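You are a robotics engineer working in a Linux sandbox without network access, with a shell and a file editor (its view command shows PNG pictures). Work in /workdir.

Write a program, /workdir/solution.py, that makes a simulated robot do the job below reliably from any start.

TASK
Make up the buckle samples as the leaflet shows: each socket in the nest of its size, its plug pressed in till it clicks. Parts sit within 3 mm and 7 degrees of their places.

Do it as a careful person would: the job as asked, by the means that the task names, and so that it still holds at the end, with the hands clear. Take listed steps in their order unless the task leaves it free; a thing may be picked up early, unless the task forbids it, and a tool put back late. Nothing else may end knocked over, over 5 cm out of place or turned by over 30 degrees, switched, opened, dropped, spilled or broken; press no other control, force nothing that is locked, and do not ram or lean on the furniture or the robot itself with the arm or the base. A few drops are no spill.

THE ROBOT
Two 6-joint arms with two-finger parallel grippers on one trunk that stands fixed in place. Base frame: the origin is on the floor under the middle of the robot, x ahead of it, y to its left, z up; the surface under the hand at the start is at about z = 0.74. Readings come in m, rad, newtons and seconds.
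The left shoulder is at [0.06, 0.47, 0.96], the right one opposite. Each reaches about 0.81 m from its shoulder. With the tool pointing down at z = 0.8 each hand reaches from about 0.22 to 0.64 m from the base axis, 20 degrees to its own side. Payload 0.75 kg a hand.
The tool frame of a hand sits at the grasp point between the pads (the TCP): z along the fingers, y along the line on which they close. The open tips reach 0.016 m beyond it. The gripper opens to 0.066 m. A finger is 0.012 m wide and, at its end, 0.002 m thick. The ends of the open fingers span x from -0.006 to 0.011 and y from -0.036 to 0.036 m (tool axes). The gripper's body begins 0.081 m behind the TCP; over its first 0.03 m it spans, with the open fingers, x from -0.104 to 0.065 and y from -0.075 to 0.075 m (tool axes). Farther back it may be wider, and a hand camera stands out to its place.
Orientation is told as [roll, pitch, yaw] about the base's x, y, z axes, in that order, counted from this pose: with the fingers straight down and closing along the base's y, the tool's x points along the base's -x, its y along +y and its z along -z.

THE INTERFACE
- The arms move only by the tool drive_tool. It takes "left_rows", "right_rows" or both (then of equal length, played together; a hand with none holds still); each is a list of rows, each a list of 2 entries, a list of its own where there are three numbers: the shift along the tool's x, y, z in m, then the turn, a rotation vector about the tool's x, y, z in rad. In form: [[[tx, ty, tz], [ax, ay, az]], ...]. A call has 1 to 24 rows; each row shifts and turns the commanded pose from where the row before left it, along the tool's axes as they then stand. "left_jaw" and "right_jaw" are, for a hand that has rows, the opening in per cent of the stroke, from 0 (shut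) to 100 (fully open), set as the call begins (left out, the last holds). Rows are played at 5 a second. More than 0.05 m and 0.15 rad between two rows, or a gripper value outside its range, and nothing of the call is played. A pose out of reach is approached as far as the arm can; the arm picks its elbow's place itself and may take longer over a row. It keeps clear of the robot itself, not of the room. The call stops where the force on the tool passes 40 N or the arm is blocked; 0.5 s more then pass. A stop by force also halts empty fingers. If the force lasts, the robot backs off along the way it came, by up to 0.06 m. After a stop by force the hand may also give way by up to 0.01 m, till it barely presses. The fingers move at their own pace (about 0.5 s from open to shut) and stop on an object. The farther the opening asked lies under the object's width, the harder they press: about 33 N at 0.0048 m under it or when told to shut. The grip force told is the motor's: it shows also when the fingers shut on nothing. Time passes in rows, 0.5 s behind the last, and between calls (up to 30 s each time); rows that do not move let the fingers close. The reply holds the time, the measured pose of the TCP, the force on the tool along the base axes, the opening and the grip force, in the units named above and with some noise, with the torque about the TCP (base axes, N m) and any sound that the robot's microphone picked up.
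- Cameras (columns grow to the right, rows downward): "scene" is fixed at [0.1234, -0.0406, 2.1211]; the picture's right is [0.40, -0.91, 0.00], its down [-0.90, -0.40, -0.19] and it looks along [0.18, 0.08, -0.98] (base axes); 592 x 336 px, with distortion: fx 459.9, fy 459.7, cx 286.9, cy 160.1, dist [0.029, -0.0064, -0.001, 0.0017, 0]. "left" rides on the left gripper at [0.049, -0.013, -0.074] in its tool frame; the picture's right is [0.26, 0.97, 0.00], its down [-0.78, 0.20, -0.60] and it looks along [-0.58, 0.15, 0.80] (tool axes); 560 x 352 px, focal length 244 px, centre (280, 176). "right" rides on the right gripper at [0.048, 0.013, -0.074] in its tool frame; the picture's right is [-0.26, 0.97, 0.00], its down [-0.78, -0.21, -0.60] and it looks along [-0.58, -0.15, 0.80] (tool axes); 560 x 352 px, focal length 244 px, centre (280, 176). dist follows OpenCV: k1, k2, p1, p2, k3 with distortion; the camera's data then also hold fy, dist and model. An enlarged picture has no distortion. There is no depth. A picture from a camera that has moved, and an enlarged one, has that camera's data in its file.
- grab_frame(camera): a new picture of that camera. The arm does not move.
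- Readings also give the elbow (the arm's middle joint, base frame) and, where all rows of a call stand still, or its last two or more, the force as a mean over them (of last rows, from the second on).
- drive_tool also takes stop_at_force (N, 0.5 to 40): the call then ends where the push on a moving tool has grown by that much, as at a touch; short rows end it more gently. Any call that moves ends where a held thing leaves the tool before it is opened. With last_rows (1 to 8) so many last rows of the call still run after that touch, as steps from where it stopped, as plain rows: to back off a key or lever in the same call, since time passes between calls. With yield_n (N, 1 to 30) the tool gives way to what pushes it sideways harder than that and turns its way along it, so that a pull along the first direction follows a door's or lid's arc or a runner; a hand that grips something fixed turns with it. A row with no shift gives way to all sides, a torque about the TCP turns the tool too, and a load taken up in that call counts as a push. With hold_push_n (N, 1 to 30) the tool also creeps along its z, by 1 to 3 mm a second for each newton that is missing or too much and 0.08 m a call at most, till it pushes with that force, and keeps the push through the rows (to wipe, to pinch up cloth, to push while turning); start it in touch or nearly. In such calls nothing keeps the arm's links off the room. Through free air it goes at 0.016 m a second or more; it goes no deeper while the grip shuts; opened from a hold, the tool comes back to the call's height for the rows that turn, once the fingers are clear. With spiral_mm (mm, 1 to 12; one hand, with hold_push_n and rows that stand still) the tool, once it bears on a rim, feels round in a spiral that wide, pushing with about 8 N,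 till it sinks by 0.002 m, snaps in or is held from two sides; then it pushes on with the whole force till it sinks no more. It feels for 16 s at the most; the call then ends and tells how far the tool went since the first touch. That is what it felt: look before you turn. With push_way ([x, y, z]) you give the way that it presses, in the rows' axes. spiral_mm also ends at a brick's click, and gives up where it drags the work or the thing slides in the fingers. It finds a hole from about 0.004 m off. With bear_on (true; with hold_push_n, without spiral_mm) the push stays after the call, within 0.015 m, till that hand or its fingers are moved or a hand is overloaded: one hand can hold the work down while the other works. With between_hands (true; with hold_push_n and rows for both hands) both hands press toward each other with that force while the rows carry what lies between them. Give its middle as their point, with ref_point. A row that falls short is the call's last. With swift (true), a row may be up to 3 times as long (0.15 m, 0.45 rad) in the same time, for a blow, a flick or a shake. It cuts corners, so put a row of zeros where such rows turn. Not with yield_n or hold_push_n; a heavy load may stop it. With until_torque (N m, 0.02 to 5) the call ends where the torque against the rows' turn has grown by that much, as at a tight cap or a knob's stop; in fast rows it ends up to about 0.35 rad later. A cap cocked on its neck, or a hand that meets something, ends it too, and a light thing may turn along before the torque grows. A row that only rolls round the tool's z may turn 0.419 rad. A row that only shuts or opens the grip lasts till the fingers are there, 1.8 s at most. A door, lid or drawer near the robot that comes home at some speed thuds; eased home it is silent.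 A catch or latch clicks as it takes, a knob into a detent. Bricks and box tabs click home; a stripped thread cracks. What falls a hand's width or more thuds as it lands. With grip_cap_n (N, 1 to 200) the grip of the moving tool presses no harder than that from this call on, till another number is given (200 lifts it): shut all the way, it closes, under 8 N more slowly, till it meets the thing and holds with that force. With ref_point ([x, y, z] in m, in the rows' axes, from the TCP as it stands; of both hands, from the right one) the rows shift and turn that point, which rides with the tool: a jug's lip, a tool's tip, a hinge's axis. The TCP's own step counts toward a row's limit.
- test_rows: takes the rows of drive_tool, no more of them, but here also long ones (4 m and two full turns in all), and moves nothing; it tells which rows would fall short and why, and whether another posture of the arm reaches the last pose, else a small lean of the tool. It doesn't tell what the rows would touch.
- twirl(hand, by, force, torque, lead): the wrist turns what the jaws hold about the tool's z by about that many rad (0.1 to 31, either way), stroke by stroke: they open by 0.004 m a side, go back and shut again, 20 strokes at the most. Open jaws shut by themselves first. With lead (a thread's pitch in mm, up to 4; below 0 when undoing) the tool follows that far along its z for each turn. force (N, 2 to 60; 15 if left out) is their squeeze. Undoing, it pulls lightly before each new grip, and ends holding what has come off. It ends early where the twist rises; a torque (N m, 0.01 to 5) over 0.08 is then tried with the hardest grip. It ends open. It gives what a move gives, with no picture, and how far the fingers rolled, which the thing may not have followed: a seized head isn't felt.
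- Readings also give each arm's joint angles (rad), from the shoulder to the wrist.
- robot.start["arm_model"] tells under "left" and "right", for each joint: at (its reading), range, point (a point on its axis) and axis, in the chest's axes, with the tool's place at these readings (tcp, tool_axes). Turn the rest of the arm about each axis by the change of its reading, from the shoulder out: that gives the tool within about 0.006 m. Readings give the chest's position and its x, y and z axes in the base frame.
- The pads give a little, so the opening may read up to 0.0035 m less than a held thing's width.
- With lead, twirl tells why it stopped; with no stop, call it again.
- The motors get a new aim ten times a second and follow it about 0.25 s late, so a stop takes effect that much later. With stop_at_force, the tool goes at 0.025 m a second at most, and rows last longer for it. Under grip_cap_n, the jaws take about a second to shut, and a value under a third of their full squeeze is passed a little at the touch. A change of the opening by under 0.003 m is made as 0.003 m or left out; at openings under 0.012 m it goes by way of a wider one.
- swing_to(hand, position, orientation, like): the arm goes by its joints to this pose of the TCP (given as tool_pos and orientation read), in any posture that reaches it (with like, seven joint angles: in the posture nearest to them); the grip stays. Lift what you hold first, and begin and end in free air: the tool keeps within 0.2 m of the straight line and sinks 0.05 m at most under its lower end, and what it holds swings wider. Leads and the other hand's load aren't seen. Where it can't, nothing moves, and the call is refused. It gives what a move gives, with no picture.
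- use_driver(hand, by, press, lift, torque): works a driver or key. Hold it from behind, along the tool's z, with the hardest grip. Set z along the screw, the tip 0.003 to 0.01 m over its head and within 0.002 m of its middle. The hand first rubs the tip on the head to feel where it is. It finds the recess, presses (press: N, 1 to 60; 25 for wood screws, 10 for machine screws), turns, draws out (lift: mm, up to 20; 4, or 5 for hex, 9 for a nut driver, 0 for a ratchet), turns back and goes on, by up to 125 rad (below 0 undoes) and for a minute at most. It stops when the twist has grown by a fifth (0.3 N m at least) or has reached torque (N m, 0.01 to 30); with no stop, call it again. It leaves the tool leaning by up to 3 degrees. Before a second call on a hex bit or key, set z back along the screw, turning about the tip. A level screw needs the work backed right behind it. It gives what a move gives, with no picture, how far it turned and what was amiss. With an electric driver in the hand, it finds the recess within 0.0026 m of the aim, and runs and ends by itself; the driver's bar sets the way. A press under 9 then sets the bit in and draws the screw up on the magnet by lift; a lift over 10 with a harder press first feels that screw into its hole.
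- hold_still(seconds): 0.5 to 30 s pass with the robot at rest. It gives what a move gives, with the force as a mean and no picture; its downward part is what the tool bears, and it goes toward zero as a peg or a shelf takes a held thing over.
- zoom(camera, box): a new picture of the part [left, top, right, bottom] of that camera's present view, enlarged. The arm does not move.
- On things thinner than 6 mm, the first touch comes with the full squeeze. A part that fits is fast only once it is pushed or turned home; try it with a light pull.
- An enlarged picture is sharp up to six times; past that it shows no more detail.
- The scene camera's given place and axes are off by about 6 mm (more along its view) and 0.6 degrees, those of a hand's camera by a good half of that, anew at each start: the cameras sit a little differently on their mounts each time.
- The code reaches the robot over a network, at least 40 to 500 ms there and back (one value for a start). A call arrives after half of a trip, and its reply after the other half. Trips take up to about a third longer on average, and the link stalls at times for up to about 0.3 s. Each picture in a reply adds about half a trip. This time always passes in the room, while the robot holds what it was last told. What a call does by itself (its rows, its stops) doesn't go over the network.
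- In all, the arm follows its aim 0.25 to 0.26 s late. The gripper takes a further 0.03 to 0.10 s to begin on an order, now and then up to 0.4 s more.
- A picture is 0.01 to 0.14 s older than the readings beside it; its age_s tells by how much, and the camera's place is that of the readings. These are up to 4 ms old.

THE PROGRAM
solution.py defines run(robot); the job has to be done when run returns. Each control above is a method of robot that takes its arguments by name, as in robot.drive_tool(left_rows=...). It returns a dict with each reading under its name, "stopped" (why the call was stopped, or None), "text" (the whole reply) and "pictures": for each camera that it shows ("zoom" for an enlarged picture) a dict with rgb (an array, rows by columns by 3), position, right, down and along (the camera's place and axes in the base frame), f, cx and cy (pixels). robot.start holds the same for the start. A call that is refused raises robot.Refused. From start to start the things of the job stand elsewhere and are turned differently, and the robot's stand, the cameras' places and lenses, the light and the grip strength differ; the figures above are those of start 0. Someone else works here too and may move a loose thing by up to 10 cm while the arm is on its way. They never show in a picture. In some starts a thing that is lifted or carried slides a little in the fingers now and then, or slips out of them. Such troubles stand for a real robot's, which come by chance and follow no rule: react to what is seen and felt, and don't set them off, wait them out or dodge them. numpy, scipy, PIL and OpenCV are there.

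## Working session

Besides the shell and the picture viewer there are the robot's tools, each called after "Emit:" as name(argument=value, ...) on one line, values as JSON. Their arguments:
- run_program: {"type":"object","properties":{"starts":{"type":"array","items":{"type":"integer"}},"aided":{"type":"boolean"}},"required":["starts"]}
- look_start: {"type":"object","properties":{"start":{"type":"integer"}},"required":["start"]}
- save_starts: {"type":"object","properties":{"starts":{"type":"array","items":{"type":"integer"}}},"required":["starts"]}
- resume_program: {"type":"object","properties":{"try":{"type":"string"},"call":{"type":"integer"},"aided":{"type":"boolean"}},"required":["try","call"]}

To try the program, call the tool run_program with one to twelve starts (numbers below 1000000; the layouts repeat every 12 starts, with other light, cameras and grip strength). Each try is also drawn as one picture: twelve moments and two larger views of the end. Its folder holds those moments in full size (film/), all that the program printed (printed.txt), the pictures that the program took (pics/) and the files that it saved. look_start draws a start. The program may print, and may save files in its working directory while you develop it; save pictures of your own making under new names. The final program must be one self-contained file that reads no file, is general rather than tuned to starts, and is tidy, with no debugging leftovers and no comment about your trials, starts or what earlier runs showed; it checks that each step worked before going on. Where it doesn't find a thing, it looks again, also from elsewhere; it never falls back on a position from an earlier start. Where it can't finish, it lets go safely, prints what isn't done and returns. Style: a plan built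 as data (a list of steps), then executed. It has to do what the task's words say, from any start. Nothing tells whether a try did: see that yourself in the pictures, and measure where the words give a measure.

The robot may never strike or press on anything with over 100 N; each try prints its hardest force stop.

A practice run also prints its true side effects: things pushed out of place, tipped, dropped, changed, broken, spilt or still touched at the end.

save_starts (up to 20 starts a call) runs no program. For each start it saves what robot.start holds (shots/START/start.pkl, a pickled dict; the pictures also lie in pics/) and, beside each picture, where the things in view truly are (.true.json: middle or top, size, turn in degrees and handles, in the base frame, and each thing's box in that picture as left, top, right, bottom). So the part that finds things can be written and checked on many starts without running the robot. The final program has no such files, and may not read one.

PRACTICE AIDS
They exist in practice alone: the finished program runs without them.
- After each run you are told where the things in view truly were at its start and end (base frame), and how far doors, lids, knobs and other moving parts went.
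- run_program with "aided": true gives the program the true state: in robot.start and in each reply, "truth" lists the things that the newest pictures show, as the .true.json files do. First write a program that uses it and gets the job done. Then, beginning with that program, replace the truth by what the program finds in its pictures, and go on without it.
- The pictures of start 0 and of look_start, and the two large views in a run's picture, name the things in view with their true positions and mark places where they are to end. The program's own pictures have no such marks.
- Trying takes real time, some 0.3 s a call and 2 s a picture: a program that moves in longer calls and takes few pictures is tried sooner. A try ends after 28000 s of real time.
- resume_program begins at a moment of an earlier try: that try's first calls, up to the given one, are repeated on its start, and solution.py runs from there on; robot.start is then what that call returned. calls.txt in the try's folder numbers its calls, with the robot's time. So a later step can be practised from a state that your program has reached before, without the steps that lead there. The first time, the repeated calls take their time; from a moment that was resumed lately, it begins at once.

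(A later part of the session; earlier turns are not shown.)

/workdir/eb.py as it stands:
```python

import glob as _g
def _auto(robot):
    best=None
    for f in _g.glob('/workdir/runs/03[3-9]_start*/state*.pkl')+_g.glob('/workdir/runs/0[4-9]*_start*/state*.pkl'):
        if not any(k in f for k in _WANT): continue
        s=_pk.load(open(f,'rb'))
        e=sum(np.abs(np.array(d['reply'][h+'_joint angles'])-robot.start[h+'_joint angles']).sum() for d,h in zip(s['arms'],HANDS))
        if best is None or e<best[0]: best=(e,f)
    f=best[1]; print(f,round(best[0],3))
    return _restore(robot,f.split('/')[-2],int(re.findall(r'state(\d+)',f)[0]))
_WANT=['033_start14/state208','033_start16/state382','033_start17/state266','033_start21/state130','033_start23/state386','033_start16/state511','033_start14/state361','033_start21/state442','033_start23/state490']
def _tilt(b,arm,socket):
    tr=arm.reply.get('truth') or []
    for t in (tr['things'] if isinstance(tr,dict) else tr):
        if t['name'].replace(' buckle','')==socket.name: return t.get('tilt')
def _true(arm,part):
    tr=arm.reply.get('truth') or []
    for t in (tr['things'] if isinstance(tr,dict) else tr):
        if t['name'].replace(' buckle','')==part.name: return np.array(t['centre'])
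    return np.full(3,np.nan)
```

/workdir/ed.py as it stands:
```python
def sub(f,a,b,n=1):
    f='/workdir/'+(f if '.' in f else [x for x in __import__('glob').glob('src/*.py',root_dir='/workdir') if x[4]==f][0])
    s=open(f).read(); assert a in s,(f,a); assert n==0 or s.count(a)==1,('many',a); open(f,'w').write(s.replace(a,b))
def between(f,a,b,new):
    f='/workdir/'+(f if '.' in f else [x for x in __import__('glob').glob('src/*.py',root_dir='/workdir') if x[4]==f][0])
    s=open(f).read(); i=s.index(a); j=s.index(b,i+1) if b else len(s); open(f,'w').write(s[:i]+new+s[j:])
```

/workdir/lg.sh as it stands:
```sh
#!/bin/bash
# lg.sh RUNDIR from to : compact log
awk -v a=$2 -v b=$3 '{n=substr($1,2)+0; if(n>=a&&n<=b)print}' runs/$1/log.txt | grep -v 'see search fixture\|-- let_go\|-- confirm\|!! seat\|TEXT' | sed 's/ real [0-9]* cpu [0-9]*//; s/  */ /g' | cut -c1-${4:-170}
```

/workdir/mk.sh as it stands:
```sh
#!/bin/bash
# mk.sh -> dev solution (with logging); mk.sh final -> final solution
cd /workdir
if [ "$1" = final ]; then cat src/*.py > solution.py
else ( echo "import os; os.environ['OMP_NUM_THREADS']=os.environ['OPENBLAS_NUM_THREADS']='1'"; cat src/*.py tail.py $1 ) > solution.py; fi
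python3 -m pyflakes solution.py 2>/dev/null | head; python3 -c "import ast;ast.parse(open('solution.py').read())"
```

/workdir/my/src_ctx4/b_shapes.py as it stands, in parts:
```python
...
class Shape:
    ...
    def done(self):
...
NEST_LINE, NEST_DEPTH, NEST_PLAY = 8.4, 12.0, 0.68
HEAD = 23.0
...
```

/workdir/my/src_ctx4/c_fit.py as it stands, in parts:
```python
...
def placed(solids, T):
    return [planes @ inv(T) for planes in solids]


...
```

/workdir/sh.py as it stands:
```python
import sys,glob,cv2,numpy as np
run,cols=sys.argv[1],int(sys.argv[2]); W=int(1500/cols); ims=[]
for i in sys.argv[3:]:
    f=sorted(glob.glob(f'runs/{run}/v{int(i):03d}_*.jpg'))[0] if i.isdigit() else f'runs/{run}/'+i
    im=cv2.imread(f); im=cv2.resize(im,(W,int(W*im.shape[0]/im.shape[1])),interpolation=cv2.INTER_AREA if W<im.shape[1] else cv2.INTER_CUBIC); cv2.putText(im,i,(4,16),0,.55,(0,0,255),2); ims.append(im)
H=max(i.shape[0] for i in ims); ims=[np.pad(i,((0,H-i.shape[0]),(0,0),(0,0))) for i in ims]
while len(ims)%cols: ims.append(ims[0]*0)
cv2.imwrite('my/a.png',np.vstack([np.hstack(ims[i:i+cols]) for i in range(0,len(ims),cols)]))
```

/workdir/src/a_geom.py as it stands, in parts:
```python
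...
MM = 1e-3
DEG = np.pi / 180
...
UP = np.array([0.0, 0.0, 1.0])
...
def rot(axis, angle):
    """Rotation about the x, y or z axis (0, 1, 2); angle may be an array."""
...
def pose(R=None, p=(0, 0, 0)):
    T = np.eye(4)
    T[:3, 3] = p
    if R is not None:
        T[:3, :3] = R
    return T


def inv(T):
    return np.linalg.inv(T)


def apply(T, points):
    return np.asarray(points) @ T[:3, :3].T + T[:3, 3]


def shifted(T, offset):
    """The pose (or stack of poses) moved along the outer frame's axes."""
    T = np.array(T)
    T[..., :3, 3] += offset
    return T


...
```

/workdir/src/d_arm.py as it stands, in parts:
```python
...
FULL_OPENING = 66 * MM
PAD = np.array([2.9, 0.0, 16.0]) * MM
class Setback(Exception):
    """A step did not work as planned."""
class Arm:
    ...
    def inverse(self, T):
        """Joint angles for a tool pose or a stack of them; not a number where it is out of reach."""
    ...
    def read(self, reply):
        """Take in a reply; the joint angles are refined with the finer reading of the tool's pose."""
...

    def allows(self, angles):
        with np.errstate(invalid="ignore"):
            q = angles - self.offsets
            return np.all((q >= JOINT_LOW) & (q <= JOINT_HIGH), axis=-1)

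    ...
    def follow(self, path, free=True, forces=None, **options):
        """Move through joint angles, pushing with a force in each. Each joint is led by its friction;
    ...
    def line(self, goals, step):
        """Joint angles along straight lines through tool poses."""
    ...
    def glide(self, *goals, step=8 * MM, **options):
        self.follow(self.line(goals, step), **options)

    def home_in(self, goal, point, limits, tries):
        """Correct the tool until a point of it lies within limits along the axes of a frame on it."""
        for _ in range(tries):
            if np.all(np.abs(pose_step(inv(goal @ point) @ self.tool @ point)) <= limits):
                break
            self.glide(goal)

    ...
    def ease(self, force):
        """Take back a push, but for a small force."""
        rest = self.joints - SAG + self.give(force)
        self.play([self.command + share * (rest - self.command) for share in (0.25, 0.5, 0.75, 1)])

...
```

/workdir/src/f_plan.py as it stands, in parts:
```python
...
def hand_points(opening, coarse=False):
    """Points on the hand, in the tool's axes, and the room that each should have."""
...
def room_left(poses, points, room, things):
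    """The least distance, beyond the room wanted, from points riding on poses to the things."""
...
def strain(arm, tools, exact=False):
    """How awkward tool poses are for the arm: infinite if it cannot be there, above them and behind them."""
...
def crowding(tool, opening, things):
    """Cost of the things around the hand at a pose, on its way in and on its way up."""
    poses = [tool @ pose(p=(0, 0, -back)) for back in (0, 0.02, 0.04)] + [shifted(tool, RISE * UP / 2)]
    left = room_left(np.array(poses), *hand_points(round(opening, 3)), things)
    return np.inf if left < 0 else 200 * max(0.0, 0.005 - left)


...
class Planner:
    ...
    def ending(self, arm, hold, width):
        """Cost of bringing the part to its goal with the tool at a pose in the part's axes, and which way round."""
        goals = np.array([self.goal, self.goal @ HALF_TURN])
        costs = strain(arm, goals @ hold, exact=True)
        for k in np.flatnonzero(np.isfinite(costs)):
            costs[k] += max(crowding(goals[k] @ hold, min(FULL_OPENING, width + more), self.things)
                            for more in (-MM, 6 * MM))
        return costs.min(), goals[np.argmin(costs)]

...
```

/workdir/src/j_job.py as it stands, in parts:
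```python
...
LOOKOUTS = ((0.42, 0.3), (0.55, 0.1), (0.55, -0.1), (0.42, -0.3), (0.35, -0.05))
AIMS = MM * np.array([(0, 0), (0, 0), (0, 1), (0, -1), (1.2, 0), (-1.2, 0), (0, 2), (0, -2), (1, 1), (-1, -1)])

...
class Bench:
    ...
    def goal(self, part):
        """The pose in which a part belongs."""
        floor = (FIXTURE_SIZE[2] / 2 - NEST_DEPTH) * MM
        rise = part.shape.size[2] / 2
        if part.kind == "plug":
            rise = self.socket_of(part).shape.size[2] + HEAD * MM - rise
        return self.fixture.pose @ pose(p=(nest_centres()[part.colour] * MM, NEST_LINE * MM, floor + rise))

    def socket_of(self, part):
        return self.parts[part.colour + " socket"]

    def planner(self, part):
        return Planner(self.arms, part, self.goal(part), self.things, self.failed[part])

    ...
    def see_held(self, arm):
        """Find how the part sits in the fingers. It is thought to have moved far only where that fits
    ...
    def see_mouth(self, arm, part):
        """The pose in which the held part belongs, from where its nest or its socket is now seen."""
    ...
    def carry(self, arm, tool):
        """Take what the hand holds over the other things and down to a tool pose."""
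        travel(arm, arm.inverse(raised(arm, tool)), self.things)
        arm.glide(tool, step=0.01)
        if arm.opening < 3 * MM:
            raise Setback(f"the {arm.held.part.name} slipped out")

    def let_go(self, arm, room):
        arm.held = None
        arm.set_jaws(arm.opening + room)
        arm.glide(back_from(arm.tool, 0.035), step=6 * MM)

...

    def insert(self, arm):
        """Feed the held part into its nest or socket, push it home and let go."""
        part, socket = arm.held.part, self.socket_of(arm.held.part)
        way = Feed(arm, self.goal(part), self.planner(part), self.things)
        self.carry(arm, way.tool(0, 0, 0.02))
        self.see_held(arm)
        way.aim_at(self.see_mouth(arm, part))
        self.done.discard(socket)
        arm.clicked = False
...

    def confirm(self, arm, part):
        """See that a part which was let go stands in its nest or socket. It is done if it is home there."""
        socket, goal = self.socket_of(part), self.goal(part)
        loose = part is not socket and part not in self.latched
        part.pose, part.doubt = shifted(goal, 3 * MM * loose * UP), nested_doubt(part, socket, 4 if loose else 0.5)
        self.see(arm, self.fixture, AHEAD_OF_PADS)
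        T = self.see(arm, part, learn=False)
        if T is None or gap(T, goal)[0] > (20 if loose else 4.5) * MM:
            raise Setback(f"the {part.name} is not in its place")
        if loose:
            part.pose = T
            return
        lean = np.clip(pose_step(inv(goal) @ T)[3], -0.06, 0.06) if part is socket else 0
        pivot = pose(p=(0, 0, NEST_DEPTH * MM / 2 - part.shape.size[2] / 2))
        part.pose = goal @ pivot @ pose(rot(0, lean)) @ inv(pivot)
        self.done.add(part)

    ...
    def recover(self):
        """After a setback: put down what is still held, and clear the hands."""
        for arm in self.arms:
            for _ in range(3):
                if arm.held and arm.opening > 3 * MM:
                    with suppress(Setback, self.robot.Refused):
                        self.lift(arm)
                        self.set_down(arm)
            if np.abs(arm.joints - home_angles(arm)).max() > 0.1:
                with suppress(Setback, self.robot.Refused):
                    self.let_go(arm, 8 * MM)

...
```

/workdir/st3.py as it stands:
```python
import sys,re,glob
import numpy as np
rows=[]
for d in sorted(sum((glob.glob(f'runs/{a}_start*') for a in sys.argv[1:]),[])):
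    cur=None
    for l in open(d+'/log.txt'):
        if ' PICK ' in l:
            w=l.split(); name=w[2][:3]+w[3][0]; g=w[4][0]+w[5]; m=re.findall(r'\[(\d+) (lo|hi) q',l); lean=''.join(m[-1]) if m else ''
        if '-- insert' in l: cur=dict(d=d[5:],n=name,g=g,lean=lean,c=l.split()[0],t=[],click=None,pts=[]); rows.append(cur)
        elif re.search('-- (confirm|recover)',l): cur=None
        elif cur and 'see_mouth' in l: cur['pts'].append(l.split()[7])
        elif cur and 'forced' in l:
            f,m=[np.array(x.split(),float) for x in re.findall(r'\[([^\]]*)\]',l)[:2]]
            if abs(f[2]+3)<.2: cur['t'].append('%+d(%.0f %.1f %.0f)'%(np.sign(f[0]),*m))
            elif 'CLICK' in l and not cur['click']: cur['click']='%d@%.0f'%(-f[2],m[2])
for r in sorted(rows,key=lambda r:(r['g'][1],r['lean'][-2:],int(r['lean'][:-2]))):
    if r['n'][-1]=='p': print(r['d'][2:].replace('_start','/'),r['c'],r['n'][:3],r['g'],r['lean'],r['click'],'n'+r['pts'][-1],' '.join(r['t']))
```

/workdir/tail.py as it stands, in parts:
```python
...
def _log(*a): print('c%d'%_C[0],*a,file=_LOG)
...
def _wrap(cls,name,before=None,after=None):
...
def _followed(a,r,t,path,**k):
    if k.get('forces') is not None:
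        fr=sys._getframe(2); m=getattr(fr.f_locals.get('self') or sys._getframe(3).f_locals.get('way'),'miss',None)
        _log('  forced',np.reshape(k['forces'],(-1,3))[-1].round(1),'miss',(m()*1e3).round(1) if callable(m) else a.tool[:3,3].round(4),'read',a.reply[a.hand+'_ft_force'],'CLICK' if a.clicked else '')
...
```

Emit:
resume_program(try="033_start14", call=208, aided=true)

```text
start 14: the program ran to its end; ended at 544 s after 116 calls; force stops 0; side effects: bk socket25 is still touched; picture: runs/047_start14/film.png
truly, at the start (base frame, m): white buckle socket middle [0.607, 0.077, 0.76], turned -16.0 degrees; red buckle socket middle [0.388, 0.151, 0.761], turned -53.0 degrees; blue buckle socket middle [0.458, 0.097, 0.762], turned -90.0 degrees; green buckle socket middle [0.643, 0.026, 0.764], turned -9.0 degrees; black buckle socket middle [0.329, 0.273, 0.766], turned 25.0 degrees; white buckle plug middle [0.706, -0.212, 0.745], turned -85.0 degrees; red buckle plug middle [0.354, -0.006, 0.746], turned 29.0 degrees; blue buckle plug middle [0.561, -0.257, 0.778], turned -74.0 degrees; green buckle plug middle [0.422, -0.295, 0.777], turned -74.0 degrees; black buckle plug middle [0.514, -0.27, 0.774], turned -74.0 degrees; socket holder middle [0.551, 0.245, 0.748], turned -90.0 degrees; plug holder middle [0.468, -0.282, 0.758], turned -74.0 degrees
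truly, at the end (base frame, m): white buckle socket middle [0.542, 0.131, 0.77], turned -90.0 degrees; red buckle socket middle [0.541, 0.08, 0.793], turned 91.0 degrees; blue buckle socket middle [0.458, 0.097, 0.762], turned -90.0 degrees; green buckle socket middle [0.337, -0.161, 0.764], turned -106.0 degrees; black buckle socket middle [0.329, 0.273, 0.766], turned 25.0 degrees; white buckle plug middle [0.542, 0.131, 0.79], turned 90.0 degrees; red buckle plug middle [0.354, -0.006, 0.746], turned 29.0 degrees; blue buckle plug middle [0.561, -0.257, 0.778], turned -74.0 degrees; green buckle plug middle [0.422, -0.295, 0.777], turned -74.0 degrees; black buckle plug middle [0.514, -0.27, 0.774], turned -74.0 degrees; socket holder middle [0.551, 0.245, 0.748], turned -90.0 degrees; buckle leaflet middle [0.83, 0.039, 0.873], turned -89.0 degrees; plug holder middle [0.468, -0.282, 0.758], turned -74.0 degrees; red webbing roll middle [0.856, 0.34, 0.752], turned 90.0 degrees
/workdir/runs/033_start14/state208.pkl 0.011
s5 d1.5 y-2.0: -1.9/-0.5/9 -1.4/-0.6/9 -1.6/-0.6/9 -0.1/-0.9/9 1.7/-0.9/9 1.9/-1.1/9 2.1/-1.6/9 2.3/-1.6/9 x1 no
s5 d1.5 y-2.1: -0.9/-0.8/8 -1.2/-0.9/8 0.2/-0.8/9 0.2/-1.2/8 1.1/-1.4/8 1.9/-1.2/8 1.9/-1.2/9 2.2/-1.2/9 x-0 no
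s5 d1.5 y-2.9: -1.9/-0.6/8 -1.4/-0.9/8 -1.1/-0.8/8 -0.7/-0.8/8 0.7/-1.4/8 1.2/-1.5/8 1.6/-1.5/8 1.9/-1.5/9 x-1 no
s5 d1.5 y0.0: 1.0/-1.6/8 0.8/-2.2/9 1.5/-3.2/9 x2 IN
s5 d1.5 y1.1: 0.5/1.7/9 1.5/-1.0/9 1.2/-1.3/9 2.0/-1.3/9 2.5/-0.9/9 2.3/-1.0/9 4.6/0.4/9 8.0/0.8/9 x0 no
s5 d2.5 y-1.5: -2.9/-0.4/9 -3.1/-0.5/9 -1.3/-0.3/9 -0.9/-0.8/9 0.5/-1.5/9 1.8/-1.3/9 2.0/-1.3/9 2.0/-1.3/9 x-0 no
s5 d2.5 y-0.9: -1.5/-0.5/9 -0.9/-0.5/9 -0.8/-0.6/9 -0.2/-0.6/9 1.0/-1.4/9 1.3/-1.6/9 1.8/-1.4/9 1.7/-1.4/9 x-2 no
s5 d2.5 y-3.0: -4.8/0.0/9 -4.5/0.1/9 -3.3/-0.4/9 -2.5/-0.6/9 -1.8/-0.4/9 -0.2/-0.6/9 0.9/-1.7/9 1.7/-1.8/9 x1 no
s5 d2.5 y0.3: -2.0/-0.4/9 -1.5/-0.6/9 0.5/-1.8/9 0.0/-0.8/9 0.8/-1.8/9 1.7/-1.5/9 2.0/-1.3/9 1.7/-1.7/9 x-1 no
s5 d2.5 y0.6: 0.9/-1.7/9 0.9/-1.7/9 1.3/-1.7/9 1.9/-1.9/9 1.9/-1.9/9 1.7/-1.7/9 1.8/-1.5/9 1.9/-1.5/9 x-2 no
```

```bash
cd /workdir; grep ' v[0-9]' runs/047_start14/log.txt | cut -c1-150; ./lg.sh 033_start14 195 235 | cut -c1-150; python3 sh.py 047_start14 2 4 6; grep -n 'home_in' runs/047_start14/log.txt | head -4
```

```text
c212    v1 see_held fit red socket 0.82 155 [-0.1 -0.1 0.0 | -0.3 0.0 -0.1]
c212    v2 see_held search red socket 0.84 152 [0.1 -0.1 0.4 | -0.3 0.1 -0.1]
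c213    v3 see search fixture 0.68 246 [-0.4 -0.1 0.5 | -0.0 -0.0 0.0]
c215    v4 see_held fit red socket 0.81 158 [0.6 0.0 0.7 | -0.0 -1.2 -0.1]
c215    v5 see_held search red socket 0.82 159 [0.7 0.0 0.8 | -0.0 -1.3 -0.2]
c216    v6 see search fixture 0.69 221 [-0.1 -0.2 0.2 | -0.0 -0.0 0.0]
c199 v60 stock t4.7 missing [] low []
c199 PICK red socket left F skew0 op+12 [20 hi q 0.86 1.19 0.05 1.44 0.12] [20 hi q 1.03 0.83 -0.33 1.11 -2.03] c1.1 t0.0 at [0.39 0.153 0.761] up 2
c201 v61 see search red socket 0.85 188 [0.7 1.1 -0.6 | -0.1 -0.1 -0.5]
c201 -- take
c203 v62 see search red socket 0.76 187 [-0.2 -0.2 -0.3 | -0.4 -0.0 -0.1]
c204 home_in [-0.3 0.0 -0.8 | 0.1 -0.1 -0.1]
c205 home_in [-0.0 -0.7 0.2 | 0.0 -0.1 0.1]
c206 jaws 0.0 -> 9.9, 33 N
c208 v63 see_held fit red socket 0.70 141 [0.0 -0.2 -0.3 | -0.4 -0.4 -0.0]
c208 v64 see_held search red socket 0.76 156 [0.5 -0.8 0.0 | -2.2 -1.6 0.1]
c208 -- insert
c212 v65 see_held fit red socket 0.85 153 [0.1 -0.1 0.4 | -0.2 0.1 -0.2]
c212 v66 see_held search red socket 0.83 156 [-0.1 -0.1 0.1 | -0.3 0.0 -0.1]
c215 v68 see_held fit red socket 0.83 153 [-0.1 -0.0 -0.2 | -0.0 -0.1 0.0]
c215 v69 see_held search red socket 0.85 153 [-0.0 -0.0 0.1 | -0.1 0.0 0.0]
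c217 home_in [-0.7 0.6 0.1 | 0.2 0.0 -0.1]
c218 forced [-2. -0. -3.] miss [ 0.8 0.7 -1.7] read [-6.1, 7.2, 10.8] 
c221 v71 see_held fit red socket 0.84 152 [0.1 -0.0 0.1 | -0.0 0.1 0.0]
c221 v72 see_held search red socket 0.84 153 [0.1 -0.0 0.2 | -0.0 0.1 0.0]
c223 home_in [0.5 -0.7 -0.1 | -0.2 -0.2 0.2]
c224 forced [-2. -0. -3.] miss [ 0.7 -0.9 -8.6] read [0.9, 0.8, 6.2] 
c225 forced [-0. -0. -4.] miss [ 0.8 -1.2 -12.6] read [-8.8, 5.6, 7.2] 
c226 forced [ -0. -0. -10.] miss [ 1.3 -0.5 -12.7] read [-9.4, 5.9, 15.1] 
c228 TRUE red socket [0.542 0.079 0.771] 90.0 tilt 0
c228 jaws 17.9 -> 17.9, 0 N
c231 v75 see search red socket 0.77 165 [-0.1 0.8 -1.2 | 1.3 -0.0 0.2]
c231 -- seat red plug
c231 -- seat red socket
7:c218   home_in [-0.5 0.4 -1.0 | 0.0 -0.0 0.1]
16:c229   home_in [-0.6 0.5 -0.9 | 0.1 0.2 -0.1]
25:c241   home_in [0.9 -0.2 -1.1 | -0.0 -0.0 0.0]
34:c254   home_in [-0.8 -0.2 -1.4 | 0.1 0.2 -0.1]
```

View /workdir/my/a.png

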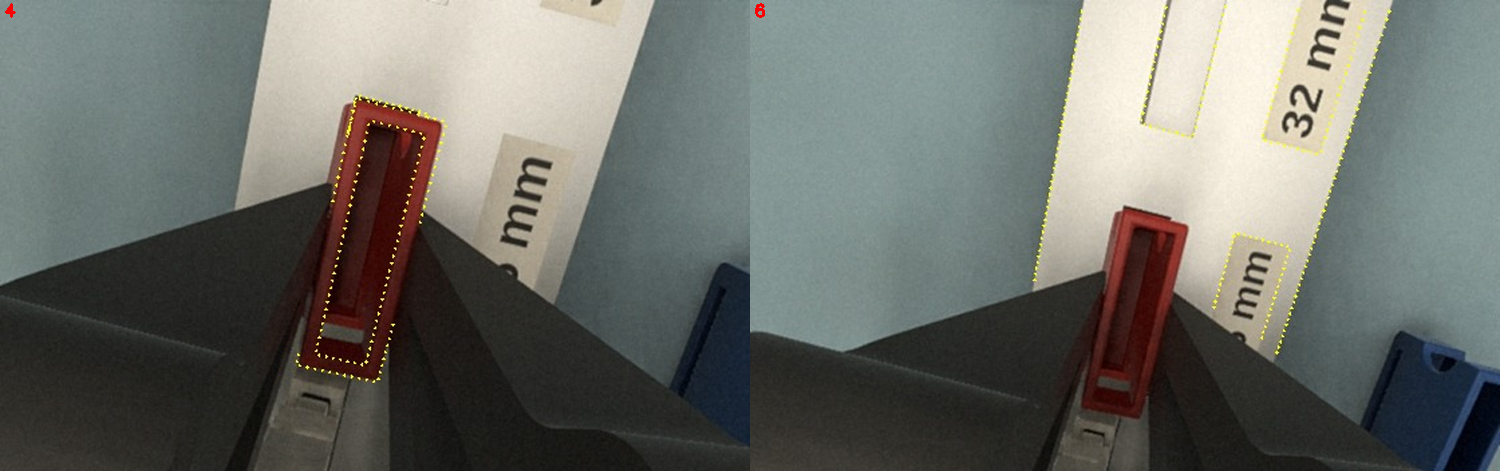

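```bash
cd /workdir; cat > src/i_feed.py <<'EOF'


# ------------------------------------------------------------------ putting a part in

SLANTS = {"socket": (5, 3), "plug": (10, 7, 4)}
NEAR_RIM = 1.5 * MM
NEAR_MOUTH = np.array([1.0 * MM, 0.8 * MM, 1.5 * MM, 0.02, 0.02, 0.012])


class Feed:
    """The way of a held part into its nest or socket, told in the axes of that mouth, with y from the near rim
    to the far one. The part goes in on a slant, its lower edge leading, and is then set upright."""

    def __init__(self, arm, goal, way_round, turn, slant):
        self.arm, self.part, self.slant = arm, arm.held.part, slant
        size = self.part.shape.size
        self.depth = size[2] - HEAD * MM if self.part.kind == "plug" else NEST_DEPTH * MM
        self.foot = pose(rot(2, turn), size * (0, 0, -0.5))
        self.to_mouth = way_round @ self.foot @ pose(p=(0, 0, self.depth))
        self.aim_at(goal)

    def aim_at(self, goal):
        self.mouth = goal @ self.to_mouth

    def awkwardness(self, things):
        tools = np.array([self.tool(0, 0, -5 * MM), self.tool(0, 0, -self.depth / 2, 0.5)])
        left = room_left(tools, *hand_points(round(self.arm.opening, 3)), things)
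        return min(50, strain(self.arm, tools, exact=True).sum()) + 2000 * max(0, 0.002 - left) - 25 * self.slant

    def tool(self, x, y, z, slant=1.0):
        """The tool pose that brings the part's foot to a point, with a share of the slant."""
        return self.mouth @ pose(rot(0, -slant * self.slant), (x, y, z)) @ inv(self.arm.held.pose @ self.foot)

    def miss(self):
        """Where the part's foot is."""
        return (inv(self.mouth) @ self.arm.tool @ self.arm.held.pose @ self.foot)[:3, 3]

    def go(self, points, forces):
        """Lead the foot through points, pushing with a force in each; gives where it has got to."""
        path = self.arm.inverse(np.array([self.tool(*point) for point in points]))
        self.arm.follow(path, forces=np.asarray(forces) @ self.mouth[:3, :3].T)
        return self.miss()

    def slide_in(self, x, y):
        """For the nest, which stands firm: slide over the rim to the far wall, then rise against that wall."""
        shares = np.r_[np.zeros(4), np.arange(1, 11) / 10, np.ones(4)]
        heights = np.r_[2, 0.5, -1, -1.5, np.linspace(-1.8, -4.5, 10), -5.5, -6.5, -7.5, -8.5] * MM
        _, y, z = self.go([(x, y + 3.5 * MM * share, z) for share, z in zip(shares, heights)],
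                          [(0, 2 * share, -3 * min(1, 3 * share)) for share in shares])
        if z > -4 * MM:
            self.go([(x, y, z - 4 * MM * share, 1 - 1.4 * share) for share in np.arange(1, 9) / 8], [(0, 1.5, -3)] * 8)

    def dab_in(self, x, y):
        """For a socket, which would be dragged over: dab at the rim, a little farther across each time."""
        at, sideways = self.miss() * (1, 1, 0), np.zeros(2)
        for step in range(8):
            spot, top = np.array([x, y + 1.1 * MM * step]), at[2] + 0.8 * MM
            over = [(*at[:2], top), (*(at[:2] + spot) / 2, top)]
            down = [(*spot, at[2] - depth * MM) for depth in (-0.4, 0.5, 1.3, 2.2, 3)]
            at = self.go(over + down, np.outer((0, 0, 0, 0.2, 0.4, 0.7, 1), (*sideways, -2)))
            if at[2] < -3.3 * MM or at[1] > 5.5 * MM:
                break
            sideways = np.clip(sideways + 250 * (spot - at[:2]), -1.5, 1.5)

    def enter(self, x, y):
        """Try once to get in, beginning over a point; tells whether the foot has sunk into the mouth."""
        self.arm.home_in(self.tool(x, y, 3.5 * MM), self.arm.held.pose @ self.foot, NEAR_MOUTH, 4)
        (self.dab_in if self.part.kind == "plug" else self.slide_in)(x, y)
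        x, y, z = self.miss()
        return z < -3.3 * MM and abs(x) < 4.5 * MM and -3.5 * MM < y < 7 * MM

    def press_home(self):
        """Set the part upright and press it down; tells whether it has clicked, or stands on the nest's floor."""
        arm = self.arm
        x, y, z = self.miss() * (1, 0.4, 1)
        tools = [self.tool(x, y, z - 2 * MM, 0.5), self.tool(x, y, z - 4 * MM, 0),
                 self.tool(x, y, min(z - 5 * MM, -self.depth), 0)]
        arm.clicked = False
        arm.follow(arm.line(tools, 2.5 * MM), forces=-4 * UP)
        with suppress(Setback):
            push(arm, tools[-1], (10, 15, 20, 25, 30) if self.part.kind == "plug" else (10,))
        arm.ease(-2 * UP)
        return arm.clicked if self.part.kind == "plug" else self.miss()[2] < 4.5 * MM - self.depth

    def back_out(self):
        self.arm.glide(shifted(self.arm.tool, (4 * MM - self.miss()[2]) * UP), step=2.5 * MM)


def handiest_feed(arm, planner):
    part, _, grasp = arm.held
    way_round = inv(planner.goal) @ planner.ending(arm, grasp.pose, grasp.width)[1]
    feeds = [Feed(arm, planner.goal, way_round, turn, slant * DEG) for turn in (0, np.pi) for slant in SLANTS[part.kind]]
    return min(feeds, key=lambda feed: feed.awkwardness(planner.things))


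def push(arm, tool, forces):
    """Press straight down along a tool pose, harder and harder, until a click is heard."""
    for force in takewhile(lambda _: not arm.clicked, forces):
        sunk = apply(arm.tool, PAD)[2] - apply(tool, PAD)[2]
        aim = arm.inverse(shifted(tool, (sunk - 2 * MM) * UP))
        arm.follow([aim] * 4, forces=np.outer(force - np.array([4, 2, 0, 0]), -UP))
EOF
python3 - <<'EOF'
from ed import *
between('j','    def insert(self, arm):','    def confirm(self','''    def feed(self, arm, way):
        """Work the held part into its nest or socket until it is home, looking anew before each try."""
        part = arm.held.part
        for x, y in AIMS:
            arm.glide(way.tool(x, y, 7 * MM), step=4 * MM)
            self.see_held(arm)
            way.aim_at(self.see_mouth(arm, part))
            if way.enter(x, y) and way.press_home():
                return
            way.back_out()
        raise Setback(f"the {part.name} did not go in")

    def insert(self, arm):
        """Take the held part to its nest or socket, put it in and let go. One that leaves the fingers
        on the way in is first looked for there."""
        part, socket = arm.held.part, self.socket_of(arm.held.part)
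        way = handiest_feed(arm, self.planner(part))
        self.carry(arm, way.tool(0, 0, 0.02))
        self.see_held(arm)
        way.aim_at(self.see_mouth(arm, part))
        self.done.discard(socket)
        try:
            self.feed(arm, way)
        except Setback:
            if not arm.lost_hold():
                raise
        else:
            self.latched.add(part)
        if part is not socket:
            self.done.add(socket)
        part.pose = self.goal(part)
        self.placed.add(part)
        self.let_go(arm, 8 * MM)
        self.confirm(arm, part)

''')
sub('j','AIMS = MM * np.array([(0, 0), (0, 0), (0, 1), (0, -1), (1.2, 0), (-1.2, 0), (0, 2), (0, -2), (1, 1), (-1, -1)])',
 'AIMS = MM * np.array([(0, -1.5), (0, -2), (0, -0.5), (1.2, -1.5), (-1.2, -1.5), (0, -3), (0, 0.5)])')
sub('i','NEAR_RIM = 1.5 * MM\n','')
EOF
grep -h 'STOPPED' runs/0[23]*/log.txt | cut -d' ' -f2- | sed 's/[0-9.]\+/N/g' | sort | uniq -c | sort -rn | head; grep -h 'HEARD' runs/0[23]*/log.txt | cut -d' ' -f2- | cut -c1-40| sort | uniq -c | sort -rn | head;  grep -l 'slipped\|not in the hand' runs/0[23]*/log.txt
```

```text
      2   STOPPED stopped in row N (left hand): the force on the tool passed its limit at N N (the readings are from after the stop); the commanded pose is now the measured one
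      1   STOPPED stopped in row N (right hand): the held thing left the tool; the commanded pose is now the measured one
    103   HEARD : snap
      4   HEARD : snap stops so far: 2, the hard
```

```bash
cd /workdir; python3 - <<'EOF'
from ed import *
sub('d','''    def allows(self, angles):''','''    def lost_hold(self):
        return self.opening < 3 * MM or "left the tool" in (self.reply.get("stopped") or "")

    def allows(self, angles):''')
sub('j','''        if arm.opening < 3 * MM:
            raise Setback(f"the {arm.held''','''        if arm.lost_hold():
            raise Setback(f"the {arm.held''')
sub('j','if arm.held and arm.opening > 3 * MM:','if arm.held and not arm.lost_hold():')
s=open('tail.py').read()
s=s.replace('''m=getattr(fr.f_locals.get('self') or sys._getframe(3).f_locals.get('way'),'miss',None)''','''m=getattr(fr.f_locals.get('self') or sys._getframe(3).f_locals.get('self'),'miss',None)''')
s=s.replace("_TR={}\n","""_TR={}
def _seen_held(b,r,t,arm):
    tr=arm.reply.get('truth') or []
    for x in (tr['things'] if isinstance(tr,dict) else tr):
        if x['name'].replace(' buckle','')==arm.held.part.name:
            T=arm.tool@arm.held.pose; _log('  TILT',arm.held.part.name,'est %.1f'%np.degrees(np.arccos(T[2,2])),'true',x.get('tilt'))
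_wrap(Bench,'see_held',after=_seen_held)
_wrap(Feed,'enter',after=lambda w,r,t,*a:_log('  ENTER',r,'slant %d'%round(w.slant/DEG)))
_wrap(Feed,'press_home',after=lambda w,r,t,*a:_log('  PRESSED',r))
""")
open('tail.py','w').write(s)
EOF
f=$(grep -l 'left the tool' runs/0[23]*/log.txt); echo $f; grep -B6 -A22 'STOPPED.*left the tool' $f | cut -c1-170
cat > e17.py <<'EOF'

def run(robot):
    b=_auto(robot); arm=next(a for a in b.arms if a.held); part=arm.held.part
    global push
    real=push; n=[0]
    def weak(arm,tool,forces):
        n[0]+=1
        return real(arm,tool,forces[:1] if n[0]<3 else forces)
    if part.kind=='plug': push=weak
    b.insert(arm); print(part in b.done)
EOF
./mk.sh "eb.py e17.py"
```

```text
runs/023_start7/log.txt
c91    v25 see_held search white plug 0.72 442 [1.0 0.0 0.6 | 0.2 -3.5 -0.4]
c91 -- set_down real 136 cpu 26
c92   TEXT right joints allow a turn about the tool's z of: [3.491, -2.443]
c93   TEXT right joints allow a turn about the tool's z of: [4.014, -1.92]
c94   TEXT right joints allow a turn about the tool's z of: [4.014, -1.92]
c94   TEXT stopped in row 4 (right hand): the held thing left the tool; the commanded pose is now the measured one
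c94   STOPPED stopped in row 4 (right hand): the held thing left the tool; the commanded pose is now the measured one
c94 !! set_down Setback the right arm was stopped: stopped in row 4 (right hand): the held thing left the tool; the commanded pose is now the measured one
c94 !! seat Setback the right arm was stopped: stopped in row 4 (right hand): the held thing left the tool; the commanded pose is now the measured one
c94 -- recover real 142 cpu 27
c94 -- let_go real 142 cpu 27
c95   TEXT right joints allow a turn about the tool's z of: [4.014, -1.92]
c95   TRUE white plug [0.218 0.288 0.745] -164.0 tilt 90
c95   jaws 8.0 -> 8.0, 0 N
c96   TEXT right joints allow a turn about the tool's z of: [4.189, -1.92]
c96 -- seat white plug real 143 cpu 27
c97   TEXT right joints allow a turn about the tool's z of: [2.967, -2.967]
c98   TEXT right joints allow a turn about the tool's z of: [2.967, -2.967]
c107 v26 stock t5.6 missing []
c107 PICK white plug left Z skew0 op+12 [30 hi q 0.46 2.26 -0.47 0.87 -0.38] fetch c7.4 t1.5 at [0.225 0.291 0.745] up 1
c107 -- take real 163 cpu 35
c108   TEXT left joints allow a turn about the tool's z of: [3.491, -2.443]
c109    v27 see search white plug 0.76 537 [-1.9 -0.5 -0.6 | -0.1 0.2 -0.1]
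c110   TEXT left joints allow a turn about the tool's z of: [3.491, -2.618]
c111    v28 see search white plug 0.73 463 [-0.1 -0.1 0.5 | -0.4 -0.1 -0.2]
c112   TEXT left joints allow a turn about the tool's z of: [3.491, -2.618]
c112   home_in True [0.1 -0.4 -0.5 | 0.1 -0.2 0.1]
c113   TEXT left joints allow a turn about the tool's z of: [3.316, -2.618]
c113   home_in True [-0.4 0.1 -0.3 | 0.2 -0.1 -0.3]
```

Emit:
resume_program(try="033_start23", call=386, aided=true)

```text
start 23: the program ran to its end; ended at 743 s after 48 calls; force stops 0; side effects: none; picture: runs/048_start23/film.png
truly, at the start (base frame, m): white buckle socket middle [0.309, 0.193, 0.76], turned 27.0 degrees; red buckle socket middle [0.401, 0.06, 0.761], turned -25.0 degrees; blue buckle socket middle [0.447, -0.023, 0.762], turned 112.0 degrees; green buckle socket middle [0.657, 0.1, 0.764], turned 96.0 degrees; black buckle socket middle [0.447, 0.156, 0.766], turned -166.0 degrees; white buckle plug middle [0.389, -0.117, 0.745], turned -157.0 degrees; red buckle plug middle [0.515, -0.275, 0.746], turned -84.0 degrees; blue buckle plug middle [0.683, -0.159, 0.778], turned -82.0 degrees; green buckle plug middle [0.54, -0.18, 0.777], turned -82.0 degrees; black buckle plug middle [0.635, -0.166, 0.774], turned -82.0 degrees; plug holder middle [0.588, -0.173, 0.758], turned -82.0 degrees; socket holder middle [0.551, 0.295, 0.748], turned -90.0 degrees
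truly, at the end (base frame, m): white buckle socket middle [0.542, 0.181, 0.77], turned 90.0 degrees; red buckle socket middle [0.542, 0.13, 0.771], turned -91.0 degrees; blue buckle socket middle [0.542, 0.071, 0.772], turned 90.0 degrees; green buckle socket middle [0.305, -0.16, 0.764], turned -15.0 degrees; black buckle socket middle [0.447, 0.156, 0.766], turned -166.0 degrees; white buckle plug middle [0.542, 0.181, 0.79], turned 90.0 degrees; red buckle plug middle [0.542, 0.13, 0.791], turned 89.0 degrees; blue buckle plug middle [0.542, 0.071, 0.792], turned -90.0 degrees; green buckle plug middle [0.54, -0.18, 0.777], turned -82.0 degrees; black buckle plug middle [0.635, -0.166, 0.774], turned -82.0 degrees; socket holder middle [0.551, 0.295, 0.748], turned -90.0 degrees; plug holder middle [0.588, -0.173, 0.758], turned -82.0 degrees; buckle leaflet middle [0.835, 0.05, 0.873], turned -90.0 degrees
/workdir/runs/033_start23/state386.pkl 0.017
True
```

Emit:
resume_program(try="033_start14", call=208, aided=true)

```text
start 14: the program ran to its end; ended at 358 s after 18 calls; force stops 0; side effects: none; picture: runs/049_start14/film.png
truly, at the start (base frame, m): white buckle socket middle [0.607, 0.077, 0.76], turned -16.0 degrees; red buckle socket middle [0.388, 0.151, 0.761], turned -53.0 degrees; blue buckle socket middle [0.458, 0.097, 0.762], turned -90.0 degrees; green buckle socket middle [0.643, 0.026, 0.764], turned -9.0 degrees; black buckle socket middle [0.329, 0.273, 0.766], turned 25.0 degrees; white buckle plug middle [0.706, -0.212, 0.745], turned -85.0 degrees; red buckle plug middle [0.354, -0.006, 0.746], turned 29.0 degrees; blue buckle plug middle [0.561, -0.257, 0.778], turned -74.0 degrees; green buckle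 plug middle [0.422, -0.295, 0.777], turned -74.0 degrees; black buckle plug middle [0.514, -0.27, 0.774], turned -74.0 degrees; socket holder middle [0.551, 0.245, 0.748], turned -90.0 degrees; plug holder middle [0.468, -0.282, 0.758], turned -74.0 degrees
truly, at the end (base frame, m): white buckle socket middle [0.542, 0.131, 0.77], turned -90.0 degrees; red buckle socket middle [0.542, 0.079, 0.771], turned 90.0 degrees; blue buckle socket middle [0.458, 0.097, 0.762], turned -90.0 degrees; green buckle socket middle [0.337, -0.161, 0.764], turned -106.0 degrees; black buckle socket middle [0.329, 0.273, 0.766], turned 25.0 degrees; white buckle plug middle [0.542, 0.131, 0.79], turned 90.0 degrees; red buckle plug middle [0.354, -0.006, 0.746], turned 29.0 degrees; blue buckle plug middle [0.561, -0.257, 0.778], turned -74.0 degrees; green buckle plug middle [0.422, -0.295, 0.777], turned -74.0 degrees; black buckle plug middle [0.514, -0.27, 0.774], turned -74.0 degrees; socket holder middle [0.551, 0.245, 0.748], turned -90.0 degrees; buckle leaflet middle [0.83, 0.039, 0.873], turned -89.0 degrees; plug holder middle [0.468, -0.282, 0.758], turned -74.0 degrees; red webbing roll middle [0.856, 0.34, 0.752], turned 90.0 degrees
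/workdir/runs/033_start14/state208.pkl 0.011
True
```

```bash
cd /workdir; for r in 048_start23 049_start14; do ./lg.sh $r 0 999 130 | grep -v 'see_held\|see_mouth'; done
```

```text
c386 -- insert
c390 TILT blue plug est 10.6 true 11
c394 TILT blue plug est 10.0 true 11
c398 home_in [-0.4 -0.5 -1.3 | -0.3 -0.0 -0.1]
c399 forced [-0. 0. -2.] miss [-0.9 0.8 -0.3] read [-1.5, 0.1, 7.7] 
c400 forced [-0.6 -0.2 -2. ] miss [-0.5 0.4 -0.5] read [-3.8, 4.4, 7.6] 
c401 forced [-0.8 -0.3 -2. ] miss [-0.7 -0.8 -8.2] read [-0.4, 0.7, 2.8] 
c401 ENTER True slant 10
c402 forced [-0. -0. -4.] miss [ -1.2 -0.6 -27.8] read [-2.5, 4.1, 8.9] 
c403 forced [ -0. -0. -10.] miss [0.5277 0.073 0.818 ] read [-4.8, 5.6, 12.3] 
c404 PRESSED False
c407 TILT blue plug est 9.2 true 10
c410 home_in [0.8 -0.4 0.7 | 0.2 -0.2 0.1]
c411 forced [-0. 0. -2.] miss [ 0.6 -0.2 -0.3] read [0.5, -2.0, 6.5] 
c412 forced [-0.5 0.2 -2. ] miss [ 0.4 0.9 -0.5] read [-1.0, -0.3, 8.4] 
c413 TRUE blue socket [0.541 0.072 0.773] 90.0 tilt 2
c413 forced [-0.9 0.3 -2. ] miss [ 0.4 -1.1 -5.8] read [0.4, -1.2, 2.8] 
c413 ENTER True slant 10
c414 forced [-0. -0. -4.] miss [ -0.5 0.9 -27.7] read [-2.6, 3.3, 6.9] 
c415 forced [ -0. -0. -10.] miss [0.5276 0.0731 0.8177] read [-5.1, 5.6, 12.4] 
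c416 PRESSED False
c419 TILT blue plug est 9.7 true 10
c424 home_in [0.9 0.5 1.4 | 0.2 -0.1 0.1]
c425 forced [-0. 0. -2.] miss [ 1. 0.4 -5.1] read [1.5, -2.1, 3.4] 
c425 ENTER True slant 10
c426 forced [-0. -0. -4.] miss [ 0.2 1.4 -27.6] read [-3.0, 3.4, 5.9] 
c427 forced [ -0. -0. -10.] miss [0.528 0.0721 0.8179] read [0.9, -2.1, 12.5] 
c428 forced [ -0. -0. -15.] miss [0.5275 0.0721 0.8176] read [4.7, -4.0, 14.6] 
c429 HEARD : snap
c429 forced [ -0. -0. -20.] miss [0.5271 0.0724 0.8166] read [2.2, -1.9, 21.3] CLICK
c430 PRESSED True
c431 jaws 48.8 -> 49.0, 0 N
c434 v18 see search blue plug 0.93 298 [-0.1 0.6 -0.3 | -0.3 -0.1 -0.2]
c208 -- insert
c212 TILT red socket est 4.2 true 7
c215 TILT red socket est 4.9 true 8
c217 home_in [-0.0 -0.2 0.8 | -0.2 -0.0 -0.2]
c218 forced [-2. -0. -3.] miss [-1.9 -1. -0.9] read [-8.2, 8.1, 11.6] 
c219 forced [-1.5 -0. -3. ] miss [-2. 1.5 -8.5] read [-11.6, 7.5, 2.4] 
c219 ENTER True slant 5
c220 forced [-0. -0. -4.] miss [ -2.4 0. -11.8] read [-7.9, 5.5, 8.6] 
c221 forced [ -0. -0. -10.] miss [ -2.3 -0. -12.1] read [-8.7, 7.3, 15.9] 
c222 PRESSED True
c223 jaws 17.9 -> 17.9, 0 N
c226 v8 see search red socket 0.78 154 [0.4 0.3 -1.0 | -0.8 0.1 0.1]
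```

```bash
cd /workdir; python3 - <<'EOF'
from ed import *
sub('f','''            costs[k] += max(crowding(goals[k] @ hold, min(FULL_OPENING, width + more), self.things)
                            for more in (-MM, 6 * MM))''','''            costs[k] += 2 * max(crowding(goals[k] @ hold, min(FULL_OPENING, width + more), self.things)
                                for more in (-MM, 6 * MM))''')
EOF
./mk.sh
```

```text
(no output)
```

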